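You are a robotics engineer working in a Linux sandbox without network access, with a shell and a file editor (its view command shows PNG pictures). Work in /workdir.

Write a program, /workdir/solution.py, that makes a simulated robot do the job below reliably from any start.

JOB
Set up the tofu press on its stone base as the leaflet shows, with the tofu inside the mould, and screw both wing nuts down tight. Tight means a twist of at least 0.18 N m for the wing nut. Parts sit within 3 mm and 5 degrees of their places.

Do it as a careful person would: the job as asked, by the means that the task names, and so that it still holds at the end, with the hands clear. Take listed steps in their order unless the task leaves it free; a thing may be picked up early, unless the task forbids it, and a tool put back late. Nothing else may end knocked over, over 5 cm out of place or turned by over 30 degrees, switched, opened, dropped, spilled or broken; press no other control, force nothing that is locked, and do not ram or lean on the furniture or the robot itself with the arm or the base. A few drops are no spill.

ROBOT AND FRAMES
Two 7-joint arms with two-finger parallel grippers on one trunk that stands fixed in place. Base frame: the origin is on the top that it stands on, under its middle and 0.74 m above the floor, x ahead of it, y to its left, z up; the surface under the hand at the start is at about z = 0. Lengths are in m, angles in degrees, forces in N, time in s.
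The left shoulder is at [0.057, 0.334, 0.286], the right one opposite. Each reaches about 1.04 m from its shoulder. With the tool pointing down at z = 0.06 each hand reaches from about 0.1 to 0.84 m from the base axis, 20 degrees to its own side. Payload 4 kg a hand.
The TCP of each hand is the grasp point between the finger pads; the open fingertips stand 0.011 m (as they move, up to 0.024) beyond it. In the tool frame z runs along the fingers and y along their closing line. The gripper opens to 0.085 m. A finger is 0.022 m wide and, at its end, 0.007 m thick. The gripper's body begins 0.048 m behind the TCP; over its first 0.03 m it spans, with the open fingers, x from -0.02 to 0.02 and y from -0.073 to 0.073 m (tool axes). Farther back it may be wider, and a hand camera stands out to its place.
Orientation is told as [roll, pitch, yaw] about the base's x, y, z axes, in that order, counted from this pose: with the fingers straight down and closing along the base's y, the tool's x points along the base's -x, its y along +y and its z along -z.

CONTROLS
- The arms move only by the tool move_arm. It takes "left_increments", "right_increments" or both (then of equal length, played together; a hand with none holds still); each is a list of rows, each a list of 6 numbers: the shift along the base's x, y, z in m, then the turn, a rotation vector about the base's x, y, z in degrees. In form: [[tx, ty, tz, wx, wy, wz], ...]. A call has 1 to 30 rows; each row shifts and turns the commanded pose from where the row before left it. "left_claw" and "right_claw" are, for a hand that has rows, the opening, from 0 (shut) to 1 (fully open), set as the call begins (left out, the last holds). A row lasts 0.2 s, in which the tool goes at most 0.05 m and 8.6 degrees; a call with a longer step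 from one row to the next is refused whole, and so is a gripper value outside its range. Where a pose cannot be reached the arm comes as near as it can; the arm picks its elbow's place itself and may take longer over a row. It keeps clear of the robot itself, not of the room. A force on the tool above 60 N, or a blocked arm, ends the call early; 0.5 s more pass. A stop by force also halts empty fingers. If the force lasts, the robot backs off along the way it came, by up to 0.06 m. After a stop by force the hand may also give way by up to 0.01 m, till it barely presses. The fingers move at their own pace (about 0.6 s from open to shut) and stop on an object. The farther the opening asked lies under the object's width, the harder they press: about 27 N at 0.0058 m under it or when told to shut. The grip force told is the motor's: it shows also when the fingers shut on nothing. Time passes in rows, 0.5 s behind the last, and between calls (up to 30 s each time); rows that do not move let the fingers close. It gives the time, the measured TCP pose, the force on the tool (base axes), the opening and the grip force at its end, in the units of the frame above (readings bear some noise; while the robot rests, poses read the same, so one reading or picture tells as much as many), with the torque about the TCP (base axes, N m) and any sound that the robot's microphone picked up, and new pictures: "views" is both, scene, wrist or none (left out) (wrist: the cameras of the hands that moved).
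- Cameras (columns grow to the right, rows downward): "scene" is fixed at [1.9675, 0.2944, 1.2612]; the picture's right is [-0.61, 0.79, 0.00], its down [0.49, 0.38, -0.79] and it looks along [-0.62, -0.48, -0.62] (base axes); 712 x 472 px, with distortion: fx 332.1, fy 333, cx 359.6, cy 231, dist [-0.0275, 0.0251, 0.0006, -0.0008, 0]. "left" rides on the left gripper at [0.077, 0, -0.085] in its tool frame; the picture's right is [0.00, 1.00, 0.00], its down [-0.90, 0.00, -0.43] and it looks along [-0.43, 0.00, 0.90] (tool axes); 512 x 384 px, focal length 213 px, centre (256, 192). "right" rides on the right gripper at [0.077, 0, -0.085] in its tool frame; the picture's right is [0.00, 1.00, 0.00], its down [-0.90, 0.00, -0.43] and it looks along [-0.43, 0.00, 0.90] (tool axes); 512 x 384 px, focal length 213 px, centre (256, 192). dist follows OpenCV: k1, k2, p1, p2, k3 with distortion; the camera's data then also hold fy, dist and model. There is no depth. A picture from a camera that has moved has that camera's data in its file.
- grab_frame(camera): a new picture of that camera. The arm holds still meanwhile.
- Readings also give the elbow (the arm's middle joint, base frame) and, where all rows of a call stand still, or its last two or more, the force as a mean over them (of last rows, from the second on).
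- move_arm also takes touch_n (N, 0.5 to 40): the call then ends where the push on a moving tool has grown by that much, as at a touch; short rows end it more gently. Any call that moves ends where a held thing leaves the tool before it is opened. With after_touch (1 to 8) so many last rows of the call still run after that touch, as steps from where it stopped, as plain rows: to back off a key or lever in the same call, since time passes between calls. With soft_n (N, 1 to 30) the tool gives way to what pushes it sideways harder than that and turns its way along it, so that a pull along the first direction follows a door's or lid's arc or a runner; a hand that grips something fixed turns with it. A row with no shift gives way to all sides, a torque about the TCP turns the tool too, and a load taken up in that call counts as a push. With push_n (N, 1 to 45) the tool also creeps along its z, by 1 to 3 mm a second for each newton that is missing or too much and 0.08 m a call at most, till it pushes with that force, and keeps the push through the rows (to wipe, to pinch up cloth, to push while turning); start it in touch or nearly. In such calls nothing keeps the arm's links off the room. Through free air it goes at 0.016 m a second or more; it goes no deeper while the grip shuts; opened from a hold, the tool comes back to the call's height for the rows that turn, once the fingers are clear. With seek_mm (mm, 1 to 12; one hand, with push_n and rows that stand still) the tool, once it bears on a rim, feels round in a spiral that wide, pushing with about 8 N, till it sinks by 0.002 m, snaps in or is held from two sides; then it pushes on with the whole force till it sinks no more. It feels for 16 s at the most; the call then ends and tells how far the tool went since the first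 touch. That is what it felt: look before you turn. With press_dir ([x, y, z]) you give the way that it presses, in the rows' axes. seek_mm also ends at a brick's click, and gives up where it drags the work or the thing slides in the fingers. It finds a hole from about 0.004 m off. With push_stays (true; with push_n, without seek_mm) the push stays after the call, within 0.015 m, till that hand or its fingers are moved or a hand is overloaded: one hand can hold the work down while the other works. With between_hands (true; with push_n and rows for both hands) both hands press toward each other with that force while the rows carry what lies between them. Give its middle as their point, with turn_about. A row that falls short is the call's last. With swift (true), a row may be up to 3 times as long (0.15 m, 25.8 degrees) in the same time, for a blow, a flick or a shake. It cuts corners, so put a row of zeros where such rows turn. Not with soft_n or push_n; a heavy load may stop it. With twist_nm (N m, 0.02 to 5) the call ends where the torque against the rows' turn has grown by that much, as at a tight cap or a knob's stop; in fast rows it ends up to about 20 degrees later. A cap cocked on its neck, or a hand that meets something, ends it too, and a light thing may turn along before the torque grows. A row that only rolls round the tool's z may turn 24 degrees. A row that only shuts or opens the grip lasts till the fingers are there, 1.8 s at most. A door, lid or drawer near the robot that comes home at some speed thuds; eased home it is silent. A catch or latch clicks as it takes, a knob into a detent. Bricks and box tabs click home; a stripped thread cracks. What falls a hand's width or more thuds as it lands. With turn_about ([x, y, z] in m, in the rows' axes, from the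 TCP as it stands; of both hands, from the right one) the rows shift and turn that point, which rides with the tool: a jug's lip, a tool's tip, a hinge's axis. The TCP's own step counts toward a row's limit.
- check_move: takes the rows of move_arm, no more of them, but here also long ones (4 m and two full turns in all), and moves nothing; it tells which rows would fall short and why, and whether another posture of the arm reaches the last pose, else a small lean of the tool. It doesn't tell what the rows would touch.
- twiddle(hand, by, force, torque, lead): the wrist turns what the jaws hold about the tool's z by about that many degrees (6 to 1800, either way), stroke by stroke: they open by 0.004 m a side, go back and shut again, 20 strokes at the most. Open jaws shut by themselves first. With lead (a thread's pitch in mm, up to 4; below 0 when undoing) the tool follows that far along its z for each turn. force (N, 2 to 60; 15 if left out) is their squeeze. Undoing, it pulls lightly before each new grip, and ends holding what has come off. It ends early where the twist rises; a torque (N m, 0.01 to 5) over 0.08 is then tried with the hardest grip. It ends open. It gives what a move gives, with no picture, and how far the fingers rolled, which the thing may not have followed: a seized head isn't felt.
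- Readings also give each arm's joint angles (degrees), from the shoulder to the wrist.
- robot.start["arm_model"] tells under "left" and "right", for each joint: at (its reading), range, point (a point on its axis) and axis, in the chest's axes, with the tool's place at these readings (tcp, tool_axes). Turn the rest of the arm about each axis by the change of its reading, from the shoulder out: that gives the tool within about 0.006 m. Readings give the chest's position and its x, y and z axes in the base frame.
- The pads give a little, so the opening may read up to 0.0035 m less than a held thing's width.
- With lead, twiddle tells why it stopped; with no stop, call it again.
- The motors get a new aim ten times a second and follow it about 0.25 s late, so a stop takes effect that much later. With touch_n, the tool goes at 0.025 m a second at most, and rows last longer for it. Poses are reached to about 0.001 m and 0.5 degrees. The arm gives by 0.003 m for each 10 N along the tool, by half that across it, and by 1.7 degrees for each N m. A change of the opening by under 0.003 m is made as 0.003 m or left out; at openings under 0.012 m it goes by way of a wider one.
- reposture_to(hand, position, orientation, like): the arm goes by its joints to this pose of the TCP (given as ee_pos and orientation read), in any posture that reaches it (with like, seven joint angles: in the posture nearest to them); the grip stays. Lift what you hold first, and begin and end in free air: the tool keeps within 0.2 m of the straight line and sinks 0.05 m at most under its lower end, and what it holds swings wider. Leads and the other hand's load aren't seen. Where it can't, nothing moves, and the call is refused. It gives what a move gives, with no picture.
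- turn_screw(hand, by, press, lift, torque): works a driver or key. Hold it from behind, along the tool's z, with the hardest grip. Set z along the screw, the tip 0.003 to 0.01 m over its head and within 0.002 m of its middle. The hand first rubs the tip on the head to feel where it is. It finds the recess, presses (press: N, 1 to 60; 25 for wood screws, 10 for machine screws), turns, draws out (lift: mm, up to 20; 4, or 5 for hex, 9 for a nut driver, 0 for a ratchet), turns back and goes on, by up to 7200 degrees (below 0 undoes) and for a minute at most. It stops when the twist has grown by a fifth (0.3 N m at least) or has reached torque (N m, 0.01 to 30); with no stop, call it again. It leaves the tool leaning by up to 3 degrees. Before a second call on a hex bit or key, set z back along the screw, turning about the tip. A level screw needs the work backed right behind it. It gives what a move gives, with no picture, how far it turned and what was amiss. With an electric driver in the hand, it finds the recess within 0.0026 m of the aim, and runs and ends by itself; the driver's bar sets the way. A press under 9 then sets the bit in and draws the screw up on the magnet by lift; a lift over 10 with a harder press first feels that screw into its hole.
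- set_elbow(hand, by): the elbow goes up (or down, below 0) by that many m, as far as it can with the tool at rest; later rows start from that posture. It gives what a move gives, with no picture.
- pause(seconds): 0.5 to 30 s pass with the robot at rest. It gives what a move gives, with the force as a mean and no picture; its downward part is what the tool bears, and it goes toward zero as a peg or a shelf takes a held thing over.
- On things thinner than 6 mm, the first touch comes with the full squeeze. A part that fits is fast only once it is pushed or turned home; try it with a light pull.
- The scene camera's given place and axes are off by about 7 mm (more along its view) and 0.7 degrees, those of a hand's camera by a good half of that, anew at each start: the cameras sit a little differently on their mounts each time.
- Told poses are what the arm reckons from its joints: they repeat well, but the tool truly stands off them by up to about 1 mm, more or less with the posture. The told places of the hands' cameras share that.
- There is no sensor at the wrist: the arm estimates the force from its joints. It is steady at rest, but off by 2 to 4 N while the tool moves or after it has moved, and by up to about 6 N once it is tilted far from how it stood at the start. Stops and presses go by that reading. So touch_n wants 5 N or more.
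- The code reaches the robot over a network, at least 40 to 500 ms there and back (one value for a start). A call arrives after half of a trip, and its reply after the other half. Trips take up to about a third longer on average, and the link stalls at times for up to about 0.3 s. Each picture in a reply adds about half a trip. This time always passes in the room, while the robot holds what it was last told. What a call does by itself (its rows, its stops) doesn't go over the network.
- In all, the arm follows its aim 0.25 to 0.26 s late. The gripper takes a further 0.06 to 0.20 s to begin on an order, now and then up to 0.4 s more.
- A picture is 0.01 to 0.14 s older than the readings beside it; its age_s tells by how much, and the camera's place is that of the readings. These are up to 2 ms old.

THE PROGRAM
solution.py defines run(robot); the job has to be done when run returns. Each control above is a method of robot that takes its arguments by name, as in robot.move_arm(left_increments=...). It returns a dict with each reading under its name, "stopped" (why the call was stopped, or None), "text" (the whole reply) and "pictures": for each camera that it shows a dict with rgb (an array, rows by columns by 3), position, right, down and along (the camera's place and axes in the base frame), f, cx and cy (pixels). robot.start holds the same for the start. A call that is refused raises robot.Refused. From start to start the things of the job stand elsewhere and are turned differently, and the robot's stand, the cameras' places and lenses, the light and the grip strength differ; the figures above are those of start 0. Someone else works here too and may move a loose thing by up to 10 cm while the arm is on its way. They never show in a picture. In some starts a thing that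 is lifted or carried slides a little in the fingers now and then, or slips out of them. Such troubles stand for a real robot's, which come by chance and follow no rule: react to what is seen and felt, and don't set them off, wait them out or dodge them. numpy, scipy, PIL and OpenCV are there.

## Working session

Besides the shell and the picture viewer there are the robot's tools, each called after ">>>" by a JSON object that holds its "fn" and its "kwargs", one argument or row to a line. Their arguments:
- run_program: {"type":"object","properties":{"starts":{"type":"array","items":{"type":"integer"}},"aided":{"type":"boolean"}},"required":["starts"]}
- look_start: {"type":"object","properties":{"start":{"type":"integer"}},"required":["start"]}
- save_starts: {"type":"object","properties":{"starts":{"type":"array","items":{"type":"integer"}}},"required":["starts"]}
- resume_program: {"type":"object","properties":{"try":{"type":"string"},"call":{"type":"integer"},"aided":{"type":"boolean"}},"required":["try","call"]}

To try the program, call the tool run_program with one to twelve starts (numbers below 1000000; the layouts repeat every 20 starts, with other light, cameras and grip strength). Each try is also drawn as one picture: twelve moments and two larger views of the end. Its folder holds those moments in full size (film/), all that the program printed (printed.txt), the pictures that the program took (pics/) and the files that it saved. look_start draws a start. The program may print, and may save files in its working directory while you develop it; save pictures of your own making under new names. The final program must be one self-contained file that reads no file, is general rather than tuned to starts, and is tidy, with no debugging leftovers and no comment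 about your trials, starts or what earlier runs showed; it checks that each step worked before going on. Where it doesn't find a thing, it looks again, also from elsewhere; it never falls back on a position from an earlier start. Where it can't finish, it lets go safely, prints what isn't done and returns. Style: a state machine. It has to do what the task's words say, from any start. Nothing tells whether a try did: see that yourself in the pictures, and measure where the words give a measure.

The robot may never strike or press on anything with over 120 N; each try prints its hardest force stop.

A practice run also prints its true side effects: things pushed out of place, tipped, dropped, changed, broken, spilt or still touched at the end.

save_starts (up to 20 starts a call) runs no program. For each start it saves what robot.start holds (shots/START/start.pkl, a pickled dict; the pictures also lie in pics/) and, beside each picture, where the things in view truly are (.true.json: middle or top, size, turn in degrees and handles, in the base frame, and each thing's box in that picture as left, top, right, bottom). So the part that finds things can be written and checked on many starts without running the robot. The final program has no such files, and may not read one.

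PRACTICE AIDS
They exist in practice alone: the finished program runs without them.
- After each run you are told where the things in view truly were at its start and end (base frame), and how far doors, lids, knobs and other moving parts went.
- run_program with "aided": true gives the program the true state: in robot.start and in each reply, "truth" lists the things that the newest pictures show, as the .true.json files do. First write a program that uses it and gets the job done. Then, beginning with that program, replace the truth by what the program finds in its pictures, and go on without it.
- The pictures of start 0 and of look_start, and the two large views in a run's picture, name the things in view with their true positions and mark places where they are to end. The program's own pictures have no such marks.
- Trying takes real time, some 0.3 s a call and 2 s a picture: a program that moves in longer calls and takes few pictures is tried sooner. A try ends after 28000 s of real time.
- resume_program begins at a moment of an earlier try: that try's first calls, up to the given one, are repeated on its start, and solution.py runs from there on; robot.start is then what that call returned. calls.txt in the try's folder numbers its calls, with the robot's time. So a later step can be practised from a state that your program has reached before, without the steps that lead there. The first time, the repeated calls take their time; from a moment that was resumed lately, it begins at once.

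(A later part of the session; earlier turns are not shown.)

```bash
cd /workdir && cat > n <<'EOF'
#!/bin/bash
# ./n run [from to] [grep -v pattern]: compact notes
d=$(ls -d /workdir/runs/$1* | tail -1)
awk -v a=${2:-0} -v b=${3:-99999} '$1+0>=a && $1+0<=b' $d/notes.txt | sed -E "s/ +/ /g; s/\[ /[/g; s/ \]/]/g; s/([0-9]\.[0-9])[0-9]([] ])/\1\2/g; s/\['//; s/'\]//" | grep -Ev "${4:-^$}" | cut -c1-170
EOF
sed -i 's#s/(\[0-9\]\\.\[0-9\])\[0-9\](\[\] \])/\\1\\2/g; ##' n; chmod +x n; ./n 017 52 490 'next_part|carry|release|inspect|plan [a-z]|pick [a-z]|examine [a-z]' | sed -E 's/chg \[[^]]*\] \[[^]]*\] //'
```

```text
 52 cal [(0.76), (0.72), (0.81), (0.7), (0.78)] [-0.86 -0.57 -6.9 0.37 3.93 1.79]
 52 tray [(0.83), (0.63), (0.61), (0.55), (0.49)] [472.86 366.39 2.35]
 52 crossbar [(0.68)] [472.85 450.25 20.51]
 52 long board [(0.66), (0.64), (0.5), (0.49)] [438.17 330.44 35.04]
 52 long board [(0.64), (0.51), (0.51), (0.43)] [488.19 330.57 34.91]
 52 short board [(0.71), (0.55), (0.53), (0.48)] [538.47 331.65 34.25]
 52 short board [(0.53), (0.36), (0.35), (0.29)] [588.22 331.89 33.6]
 52 wing nut [(0.49), (0.3)] [341.97 363.75 13.6]
 60 examine 0.81 [558.46 -217.63 5.01] [-0. 0. 1.] T[-1 -1 0]/0
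 60 plan True 0 44.63 51.80
 67 pick 0.82 [0.59 -0.25 0.8] 14.10 26.80
 70 watch 0.78 0.00 err [-178.12 229.67 3.25] [0.29 0.04 107.76] F -1.90 T[0 -2 1]/0
 73 lower drain board
 74 watch 0.79 0.37 err [1.76 0.52 20.61] [0.24 -0.15 0.33] F -1.20 T[-1 -1 0]/0
 76 watch 0.82 0.37 err [0.06 0.48 13.06] [-0.09 0.1 -0.28] F 0.30 T[-1 -1 0]/0
 78 watch 0.81 0.40 err [-0.57 0.03 10.77] [-0.12 0.08 -0.1] F 0.00 T[-1 -1 0]/0
 80 watch 0.79 0.40 err [0.67 -0.44 8.68] [-0.15 -0.19 0.22] F 0.10 T[-1 -1 1]/0
 82 watch 0.81 0.31 err [-0.2 0.27 7.26] [-0.15 -0.2 0.28] F 0.50 T[-1 -1 0]/0
 84 watch 0.81 0.36 err [-0.27 0.26 3.2] [-0.11 -0.19 0.27] F -0.60 T[-2 -1 0]/0
 86 watch 0.79 0.39 err [0.25 -0.48 -0.03] [0.21 0.12 -0.11] F 0.80 T[-1 -1 0]/0
 94 INSPECT drain board 0.80 [0.68 -0.44 -0.24] [-0.03 0.11 0.03] T[-1 -1 0]/0
 100 examine 0.89 [444.47 -263.13 5.02] [0. 0.02 1.] T[-1 -1 0]/0
 100 plan True 0 29.87 43.71
 107 pick 0.86 [0.11 -0.05 1.32] 44.90 4.70
 110 watch 0.65 0.00 err [-86.44 313.14 -14.38] [-0.93 -0.64 107.93] F -1.80 T[0 -1 0]/0
 112 lower tofu
 113 watch 0.63 0.59 err [0.3 0.13 17.11] [0.14 -0.01 -0.] F -2.80 T[-1 -1 0]/1
 115 watch 0.68 0.49 err [0.04 -0.41 8.7] [0.13 -0.03 -0.01] F -2.40 T[-1 -1 0]/1
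 117 watch 0.66 0.49 err [-0.17 -0.25 6.04] [0.21 -0.02 -0.03] F -1.90 T[-1 -1 -1]/1
 119 watch 0.66 0.50 err [0.33 0.53 3.43] [0.29 -0.02 -0.05] F -1.00 T[-1 -2 0]/1
 121 watch 0.69 0.42 err [0.13 0.09 0.49] [0.14 -0.01 -0.04] F -0.80 T[-2 -1 0]/0
 129 INSPECT tofu 0.79 [0.8 -0.02 -0.42] [0.17 -0.55 -0.26] T[0 -1 1]/0
 137 examine 0.74 [437.75 331.16 4.17] [0.01 0.01 1.] T[1 -1 1]/0
 137 plan True 0 32.40 76.90
 144 pick 0.85 [-0. 0.37 -0.03] 9.90 26.50
 147 watch 0.86 0.00 err [124.87 -207.43 -6.05] [0.06 -0.34 -69.62] F -2.90 T[1 0 1]/0
 149 lower long board
 150 watch 0.74 0.73 err [-1.55 -0.17 36.92] [-0.01 0.15 0.05] F -0.70 T[0 0 1]/1
 152 watch 0.80 0.68 err [0.14 -0.21 27.2] [0.37 -0.14 0.02] F -0.70 T[1 -1 1]/0
 154 watch 0.78 0.69 err [-0.32 0.17 24.89] [-0.01 0.2 -0.03] F 2.40 T[0 0 1]/1
 156 watch 0.83 0.73 err [0.42 -0.14 22.09] [-0.27 -0.28 0.02] F 0.40 T[0 0 1]/1
 158 watch 0.84 0.70 err [0.15 -0.08 17.2] [-0.25 -0.26 0.] F -1.20 T[1 0 2]/1
 160 watch 0.82 0.65 err [-0.21 -0.6 14.69] [-0.02 0.2 -0.05] F 1.20 T[1 -1 1]/1
 162 watch 0.80 0.66 err [0.22 -0.56 13.42] [0.31 -0.1 -0.02] F -1.20 T[0 -1 2]/0
 164 watch 0.81 0.68 err [-0.55 1.2 14.06] [-0.22 0.18 -0.03] F -2.30 T[0 -1 1]/1
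 166 watch 0.86 0.65 err [0.78 -0.52 12.46] [-0.26 -0.25 0.01] F -0.50 T[0 -1 2]/0
 168 watch 0.81 0.66 err [-0.79 0.22 14.04] [0.01 0.24 -0.04] F -1.20 T[0 -1 1]/0
 170 watch 0.86 0.65 err [0.92 -0.5 12.87] [-0.03 -0.25 -0.05] F -0.10 T[0 -1 1]/0
 172 watch 0.84 0.67 err [-0.15 0.11 14.71] [-0. -0.23 -0.12] F -0.20 T[0 -1 2]/0
 174 watch 0.84 0.69 err [-0.52 0.24 8.28] [-0.1 -0.29 -0.11] F 1.10 T[0 -1 2]/0
 176 watch 0.83 0.63 err [-0.41 0.07 5.13] [-0.1 -0.33 -0.11] F 1.30 T[0 -1 2]/0
 178 watch 0.84 0.62 err [0.11 -0.02 -0.21] [0.08 -0.04 0.3] F 3.40 T[0 0 1]/0
 186 INSPECT long board 0.70 [0.91 0.55 0.62] [0.21 0.07 0.41] T[1 0 0]/0
 192 examine 0.74 [487.74 331.27 4.11] [0.01 0.02 1.] T[1 -1 1]/0
 192 plan True 0 33.41 72.50
 199 pick 0.92 [0.25 -0.22 -0.05] 9.90 26.10
 202 watch 0.85 0.00 err [75.97 -294.45 -5.01] [0.19 -0.55 -69.47] F 0.10 T[1 -1 1]/0
 204 lower long board
 205 watch 0.84 0.73 err [0.3 1.21 35.77] [-0.07 -0.22 -0.57] F -0.30 T[0 0 1]/0
 207 watch 0.81 0.72 err [0.11 -0.36 26.97] [-0.19 -0.2 0.44] F -0.30 T[0 -1 1]/0
 209 watch 0.78 0.70 err [-0.6 -0.43 25.08] [-0.03 0.18 -0.02] F -0.70 T[0 -1 1]/1
 211 watch 0.83 0.63 err [0.47 -0.19 21.7] [-0.07 0.28 -0.07] F -0.80 T[0 -1 1]/1
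 213 watch 0.78 0.58 err [-0.24 -0.19 16.87] [-0.14 0.18 -0.04] F 0.30 T[1 0 1]/1
 215 watch 0.76 0.62 err [0.24 0.51 15.05] [0.24 -0.06 0.11] F 0.60 T[0 0 2]/1
 217 watch 0.81 0.61 err [0.25 -0.45 13.52] [-0.49 -0.22 0.01] F 1.20 T[0 0 2]/0
 219 watch 0.85 0.53 err [0.19 -0.45 9.1] [-0.49 -0.14 0.02] F 0.50 T[0 -1 1]/0
 221 watch 0.83 0.53 err [0.2 -0.7 5.17] [-0.47 -0.09 0.07] F 0.30 T[1 -1 1]/0
 223 watch 0.78 0.52 err [-0.38 0.56 0.24] [0.15 -0.11 0.08] F 4.20 T[0 -1 1]/0
 231 INSPECT long board 0.69 [0.19 0.55 -0.21] [0.18 0.02 0.02] T[1 -1 1]/0
 237 examine 0.75 [537.84 330.94 4.47] [-0. 0.02 1.] T[1 -1 1]/0
 237 plan True 3 51.70 57.79
 244 pick 0.90 [0.31 -0.13 0.29] 9.90 26.70
 247 watch 0.83 0.00 err [-26.97 -277.61 -3.96] [0.06 -0.48 20.03] F -2.70 T[1 1 1]/0
 249 lower short board
 250 watch 0.63 0.78 err [-0.47 0. 75.12] [0.09 -0.32 -0.29] F -2.00 T[1 0 1]/0
 252 watch 0.60 0.74 err [0.1 -0.01 67.63] [0.38 0.16 0.27] F 0.30 T[1 0 1]/0
 254 watch 0.59 0.76 err [0.04 -0.91 65.83] [-0.32 -0.04 -0.2] F 0.40 T[1 -1 0]/0
 256 watch 0.67 0.72 err [0.45 0.14 63.45] [-0.31 -0.02 -0.22] F -0.90 T[1 0 1]/0
 258 watch 0.73 0.73 err [-0.82 0.42 60.9] [0.4 0.15 0.35] F -0.30 T[1 -1 0]/0
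 260 watch 0.67 0.72 err [0.57 -0.59 61.1] [-0.01 0.12 -0.06] F 0.40 T[1 -1 0]/0
 262 watch 0.66 0.72 err [-0.8 -0.07 62.48] [0. 0.23 -0.12] F -0.90 T[1 -1 1]/0
 264 watch 0.68 0.71 err [0.01 0.21 61.09] [-0.2 -0.19 -0.06] F -2.80 T[1 -1 0]/0
 266 watch 0.70 0.72 err [0.08 0.01 57.57] [-0.23 -0.19 -0.04] F -0.10 T[0 -1 1]/0
 268 watch 0.78 0.73 err [0.24 0.41 36.69] [0.47 -0.05 -0.03] F -0.10 T[1 -1 1]/0
 270 watch 0.79 0.76 err [-0.02 0.01 34.75] [0.06 0.22 -0.03] F 1.50 T[1 0 0]/0
 272 watch 0.74 0.76 err [-0.02 -0.35 32.32] [-0.18 -0.14 0.41] F 0.00 T[0 0 0]/0
 274 watch 0.80 0.78 err [0.01 -0.34 30.98] [-0.13 -0.18 -0.05] F 0.30 T[0 0 0]/0
 276 watch 0.82 0.76 err [-0.02 -0.21 27.9] [-0.17 -0.22 -0.02] F -0.50 T[1 0 0]/0
 278 watch 0.87 0.63 err [-0.43 0.44 0.65] [0.12 0.17 -0.01] F 1.80 T[0 -1 0]/0
 286 INSPECT short board 0.79 [0.39 0.26 0.25] [0.2 -0.44 0.15] T[1 -1 1]/0
 292 examine 0.71 [588.48 331.51 4.31] [0. -0. 1.] T[1 0 1]/0
 292 plan True 0 25.16 30.92
 299 pick 0.99 [0.02 0.07 -0.22] 9.90 27.20
 302 watch 0.98 0.00 err [37.55 -295.15 -4.19] [-0.25 -0.31 20.09] F -2.20 T[1 0 1]/0
 304 lower short board
 305 watch 0.87 0.67 err [-0.56 0.6 75.34] [-0.03 0.26 -0.06] F -1.40 T[1 -1 1]/1
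 307 watch 0.90 0.66 err [-0.53 0.27 66.48] [-0.07 0.22 0.01] F 1.40 T[1 -1 1]/1
 309 watch 0.91 0.68 err [-0.36 -0.27 63.91] [0.35 -0.07 0.08] F 0.80 T[1 -1 1]/1
 311 watch 0.89 0.69 err [0.66 -0.2 61.44] [-0.41 -0.14 0.03] F -0.40 T[1 -1 1]/0
 313 watch 0.94 0.70 err [0.06 -0.1 61.21] [0.35 -0.05 0.06] F -0.50 T[1 -1 2]/1
 315 watch 0.92 0.71 err [0.09 0.15 57.25] [0.32 -0.02 0.07] F 0.80 T[1 -1 1]/1
 317 watch 0.99 0.67 err [0.32 -0.35 36.51] [-0.11 0.23 0.03] F 2.30 T[1 -1 1]/1
 319 watch 0.98 0.68 err [-0.74 0.38 34.77] [0.04 -0.39 0.06] F 0.30 T[1 -1 1]/0
 321 watch 0.98 0.70 err [0.22 -0.74 31.66] [-0.17 0.31 0.07] F 1.30 T[1 -1 1]/1
 323 watch 0.99 0.68 err [0.04 0.55 31.82] [0.27 0.02 -0.5] F 0.60 T[1 -1 1]/1
 325 watch 0.98 0.72 err [-0.05 -0.36 30.96] [-0.47 -0.16 0.43] F -0.50 T[1 -1 1]/0
 327 watch 0.99 0.69 err [0.1 -0.01 31.62] [0.24 -0.03 -0.06] F -0.30 T[1 -1 1]/1
 329 watch 0.98 0.73 err [-0.32 -0.01 26.7] [0.23 -0. -0.04] F 1.10 T[0 -1 1]/1
 331 watch 0.98 0.73 err [0.47 0.13 -0.14] [0.03 0.02 -0.04] F 1.80 T[1 -1 1]/0
 339 INSPECT short board 0.77 [0.2 0.15 -0.21] [0.37 -0.04 -0.07] T[1 0 1]/0
 347 examine 0.82 [363.72 -260.01 5.11] [-0.01 0.01 1.] T[-1 -1 0]/0
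 347 plan True 0 31.04 57.06
 354 pick 0.82 [-0.38 0. 0.58] 16.10 27.00
 357 watch 0.75 0.01 err [-11.3 337.46 -47.88] [1.03 -0.35 -72.17] F -1.90 T[-1 -1 0]/0
 359 lower pressing board
 360 watch 0.62 0.66 err [1.08 1.21 31.26] [-0.25 -0.25 0.03] F 0.90 T[-1 -2 0]/1
 362 watch 0.66 0.70 err [0.1 -0.21 22.15] [0.01 0.17 -0.15] F 1.50 T[-1 -2 0]/1
 364 watch 0.63 0.71 err [0.22 -0.24 19.71] [0.03 0.06 -0.14] F 1.10 T[-1 -1 0]/1
 366 watch 0.67 0.71 err [-0.03 0.25 16.97] [-0.27 -0.38 0.34] F 1.20 T[-1 -1 1]/1
 368 watch 0.60 0.69 err [0.3 0.53 13.19] [-0.1 -0.74 0.37] F 0.70 T[-1 -1 1]/1
 370 watch 0.67 0.65 err [-0.23 0.1 -1.07] [0.41 -0.11 -0.09] F 1.00 T[-1 -2 1]/0
 378 INSPECT pressing board 0.86 [-0.31 0.18 -0.13] [0.77 -0.27 -0.36] T[-1 -2 1]/0
 384 examine 0.87 [446.41 -143.34 5.52] [0. -0.01 1.] T[0 -1 -1]/0
 384 plan True 0 73.43 56.43
 391 pick 0.88 [0.18 0.14 -0.4] 40.00 26.80
 394 watch 0.57 0.04 err [-47.58 198.89 -57.75] [0.28 0.07 16.76] F 0.00 T[-2 -1 0]/0
 396 lower block
 397 watch 0.87 0.73 err [0.8 0.85 42.32] [0.11 0.19 0.04] F 0.50 T[-1 -2 -1]/0
 399 watch 0.86 0.74 err [-0.43 0.38 33.52] [0.13 0.23 -0.02] F -0.20 T[-1 -1 0]/0
 401 watch 0.86 0.74 err [0.26 -0.1 31.31] [-0.16 -0.18 -0.03] F 0.90 T[-1 -2 -1]/1
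 403 watch 0.85 0.72 err [0.31 -0.05 29.04] [-0.16 -0.16 -0.01] F -0.10 T[-1 -1 -1]/1
 405 watch 0.81 0.70 err [0.11 -0.36 24.4] [-0.16 -0.17 0.01] F 0.00 T[-1 -2 -1]/1
 407 watch 0.84 0.68 err [-0.34 0.65 0.93] [0.17 0.22 0.06] F 2.60 T[-1 -2 0]/0
 415 INSPECT block 0.84 [-0.17 1.02 0.66] [0.34 0.24 0.11] T[-1 -2 -1]/0
 423 examine 0.86 [473.52 450.81 12.12] [-0. -0.01 1.] T[0 -1 1]/0
 423 plan True 0 34.72 68.81
 430 pick 0.89 [0.28 0.01 0.19] 27.90 26.40
 433 watch 0.68 0.00 err [134.09 -367.45 -87.95] [-0.16 -0.34 20.43] F -2.70 T[0 0 1]/0
 435 lower crossbar
 436 watch 0.74 0.39 err [-0.58 -0.38 48.4] [0.34 0.37 0.3] F -1.60 T[0 0 1]/1
 438 watch 0.81 0.34 err [-0.18 -0.25 39.44] [0.06 0.28 -0.26] F 1.40 T[0 -1 1]/0
 440 watch 0.74 0.35 err [-0.19 -0.12 36.94] [-0.24 0.12 -0.29] F -0.50 T[0 -1 1]/0
 442 watch 0.80 0.36 err [0.1 -0.6 34.37] [0.16 -0.14 0.23] F 1.50 T[1 0 2]/1
 444 watch 0.80 0.35 err [0.67 0.58 34.11] [0.12 -0.08 0.21] F -0.50 T[0 -1 2]/1
 446 watch 0.79 0.34 err [0.35 -0.34 32.51] [-0.36 0.16 -0.32] F 1.20 T[1 -1 1]/0
 448 watch 0.80 0.35 err [-0.9 0.15 33.68] [0.05 -0.06 0.14] F -1.60 T[1 0 1]/1
 450 watch 0.80 0.35 err [0.23 -0.48 34.53] [-0.01 -0.03 0.16] F -1.60 T[0 -1 1]/1
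 452 watch 0.79 0.35 err [0.83 0.55 33.05] [-0.12 -0.05 0.15] F 0.90 T[0 0 2]/1
 454 watch 0.81 0.36 err [-0.88 0.2 32.83] [0.09 0.38 -0.3] F -1.10 T[1 -1 1]/1
 456 watch 0.80 0.35 err [0.09 -0.24 33.35] [-0.25 0. 0.13] F -3.40 T[0 -1 2]/1
 458 watch 0.80 0.35 err [0.18 -0.34 29.81] [-0.32 -0.02 0.2] F -0.90 T[0 -1 1]/1
 460 watch 0.82 0.38 err [0.44 0.08 -0.31] [0.07 0.1 -0.33] F 1.90 T[1 -1 1]/1
 468 INSPECT crossbar 0.72 [0.37 0.29 -0.69] [0.66 0.32 -0.36] T[1 -1 2]/0
 474 examine 0.68 [344.01 352.57 13.48] [0.33 0.94 -0.03] T[0 0 1]/90
 474 plan False 5.00 57.10 72.81
 481 pick 0.66 [0.54 0.19 1.05] 19.10 27.00
 484 watch 0.48 0.00 err [210.35 -119. 23.81] [10. -16.67 9.98] F -1.20 T[1 0 1]/91
 486 lower wing nut
 487 watch 0.41 0.26 err [0.39 0.41 16.56] [-0.4 0.13 0.2] F 0.20 T[2 0 1]/89
 489 watch 0.45 0.18 err [0.51 0.93 8.62] [-0. -0.15 -0.13] F 0.20 T[2 0 1]/89
```

```bash
cd /workdir && ./n 017 489 800 'next_part|carry|release|inspect|plan [a-z]|pick [a-z]|examine [a-z]|recover' | sed -E 's/chg \[[^]]*\] \[[^]]*\] //' | head -70; S=4 C=156,110,356,270 python dev/show.py 017 471 474 484 500 503 598
```

```text
 489 watch 0.45 0.18 err [0.51 0.93 8.62] [-0. -0.15 -0.13] F 0.20 T[2 0 1]/89
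 491 watch 0.45 0.18 err [0.26 0.04 5.67] [-0.02 -0.16 0.01] F 0.70 T[1 0 1]/89
 493 watch 0.42 0.17 err [-0.38 -0.76 3.55] [-0.13 -0.15 0.49] F 0.60 T[1 0 1]/89
 495 watch 0.44 0.16 err [-0.53 -0.74 -0.3] [-0.12 -0.18 0.5] F 2.80 T[2 0 0]/89
 503 examine 0.50 [498.86 168. 7.17] [-0.31 0.95 0.01] T[0 0 2]/90
 503 nearby [(0.3), (0.17)]
 503 PRINT wing nut: it is not where it was seen
 511 examine 0.58 [370.84 -104.58 13.65] [0.3 0.96 0.02] T[0 -2 0]/90
 511 plan False 5.95 58.90 59.13
 518 pick 0.56 [0.26 -0.02 0.59] 20.00 27.10
 521 watch 0.37 0.04 err [128.21 -108.88 19.28] [-11.75 12.09 -5.87] F -0.40 T[0 -2 0]/90
 523 lower wing nut
 524 watch 0.49 0.00 err [1.49 -0.16 17.56] [-0.18 -0.11 -0.1] F 2.10 T[-1 -3 0]/92
 526 watch 0.51 0.00 err [-0.58 -0.68 7.65] [0.11 -0.43 0.4] F 1.30 T[0 -2 0]/92
 528 watch 0.58 0.00 err [-0.24 0.02 5.03] [-0.16 0.23 -0.2] F 0.40 T[0 -3 0]/91
 530 watch 0.55 0.00 err [-0.06 0.54 1.83] [-0.18 0.19 -0.24] F -0.60 T[-1 -2 0]/91
 532 watch 0.53 0.00 err [-0.26 0.21 -0.22] [-0.18 0.28 -0.33] F 1.00 T[0 -3 0]/91
 540 examine 0.55 [450.66 -253.41 12.05] [0.29 0.95 0.1] T[-1 -1 1]/90
 540 plan False 5.95 61.46 65.33
 547 pick 0.52 [-0.07 -0.39 0.28] 20.50 27.20
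 550 watch 0.38 0.00 err [-0.62 -1.54 17.97] [-13.56 12.47 -27.04] F -0.60 T[0 -1 1]/87
 552 lower wing nut
 553 watch 0.53 0.00 err [0.47 -0.48 16.78] [0.07 -0.07 0.18] F 2.00 T[0 -2 0]/94
 555 watch 0.53 0.00 err [-0.18 0.19 8.59] [0.52 -0.05 -0.12] F 1.70 T[0 -2 1]/94
 557 watch 0.50 0.00 err [0.22 -0.41 5.87] [0.49 0.27 -0.41] F 1.00 T[0 -1 0]/94
 559 watch 0.47 0.00 err [-0.31 0.52 3.36] [-0.06 -0.02 -0.] F 0.00 T[1 -1 1]/94
 561 watch 0.45 0.00 err [-0.42 0.26 -0.41] [0.04 -0.02 -0.] F 3.80 T[1 -2 1]/94
 569 examine 0.55 [451.1 -251.39 13.9] [-0.34 0.94 -0.01] T[0 -2 0]/90
 569 plan False 5.00 63.95 57.78
 576 pick 0.59 [-0.22 -0.26 0.3] 19.10 26.90
 579 watch 0.57 0.00 err [-0.9 -3.15 19.33] [19.32 -3.35 1.67] F 0.40 T[0 -1 0]/90
 581 lower wing nut
 582 watch 0.54 0.00 err [0.68 -0.6 17.42] [-0.24 -0.38 -0.25] F 0.60 T[-1 -2 0]/90
 584 watch 0.54 0.00 err [0.06 0.41 7.72] [0. 0.06 -0.69] F 1.10 T[0 -2 0]/90
 586 watch 0.55 0.00 err [-0.02 -0.26 5.11] [-0.12 0.13 -0.3] F 1.30 T[0 -1 0]/90
 588 watch 0.54 0.00 err [0.46 0.61 2.19] [-0.19 0.17 0.13] F 1.30 T[1 -2 0]/90
 590 watch 0.56 0.00 err [0.32 0.52 0.06] [-0.35 0.19 -0.35] F 4.30 T[1 -2 0]/90
 598 examine 0.55 [447.58 -258.17 13.21] [0.32 0.95 -0.01] T[0 0 1]/90
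 598 nearby [(0.4), (0.2), (0.2), (0.18)]
 598 PRINT wing nut: it is not where it was seen
 598 look_around wing nut
 608 wing nut [(0.43)] [459.1 -265.72 9.74]
 608 wing nut [] 
 614 examine 0.49 [448.39 -256.32 11.49] [0.28 0.95 0.1] T[0 -2 1]/90
 614 nearby [(0.28), (0.18), (0.18), (0.16)]
 614 PRINT wing nut: it is not where it was seen
 614 look_around wing nut
 624 wing nut [(0.48)] [459.11 -265.34 14.08]
 624 wing nut [] 
 630 examine 0.54 [448.18 -257.31 13.32] [0.29 0.96 -0.] T[0 -1 1]/90
 630 nearby [(0.36), (0.21), (0.19), (0.16)]
 630 PRINT wing nut: it is not where it was seen
 630 look_around wing nut
 640 wing nut [(0.44)] [458.85 -264.46 11.31]
 640 wing nut [] 
 646 examine 0.52 [447.3 -258.24 12.71] [0.31 0.95 -0.01] T[0 -1 1]/90
 646 nearby [(0.4), (0.17), (0.17), (0.17)]
 646 PRINT wing nut: it is not where it was seen
 646 look_around wing nut
 656 wing nut [(0.48)] [458.92 -264.59 12.4]
 656 wing nut [] 
 662 examine 0.55 [447.59 -257.9 13.64] [0.3 0.95 -0.02] T[0 -1 1]/90
 662 nearby [(0.4), (0.21), (0.19), (0.17)]
 662 PRINT wing nut: it is not where it was seen
 662 look_around wing nut
 672 wing nut [(0.49)] [459.27 -265.27 12.37]
 672 wing nut [] 
 678 examine 0.54 [447.55 -258.07 13.58] [0.31 0.95 -0.03] T[0 -1 1]/90
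 678 nearby [(0.34), (0.21), (0.17), (0.15)]
 678 PRINT wing nut: it is not where it was seen
```

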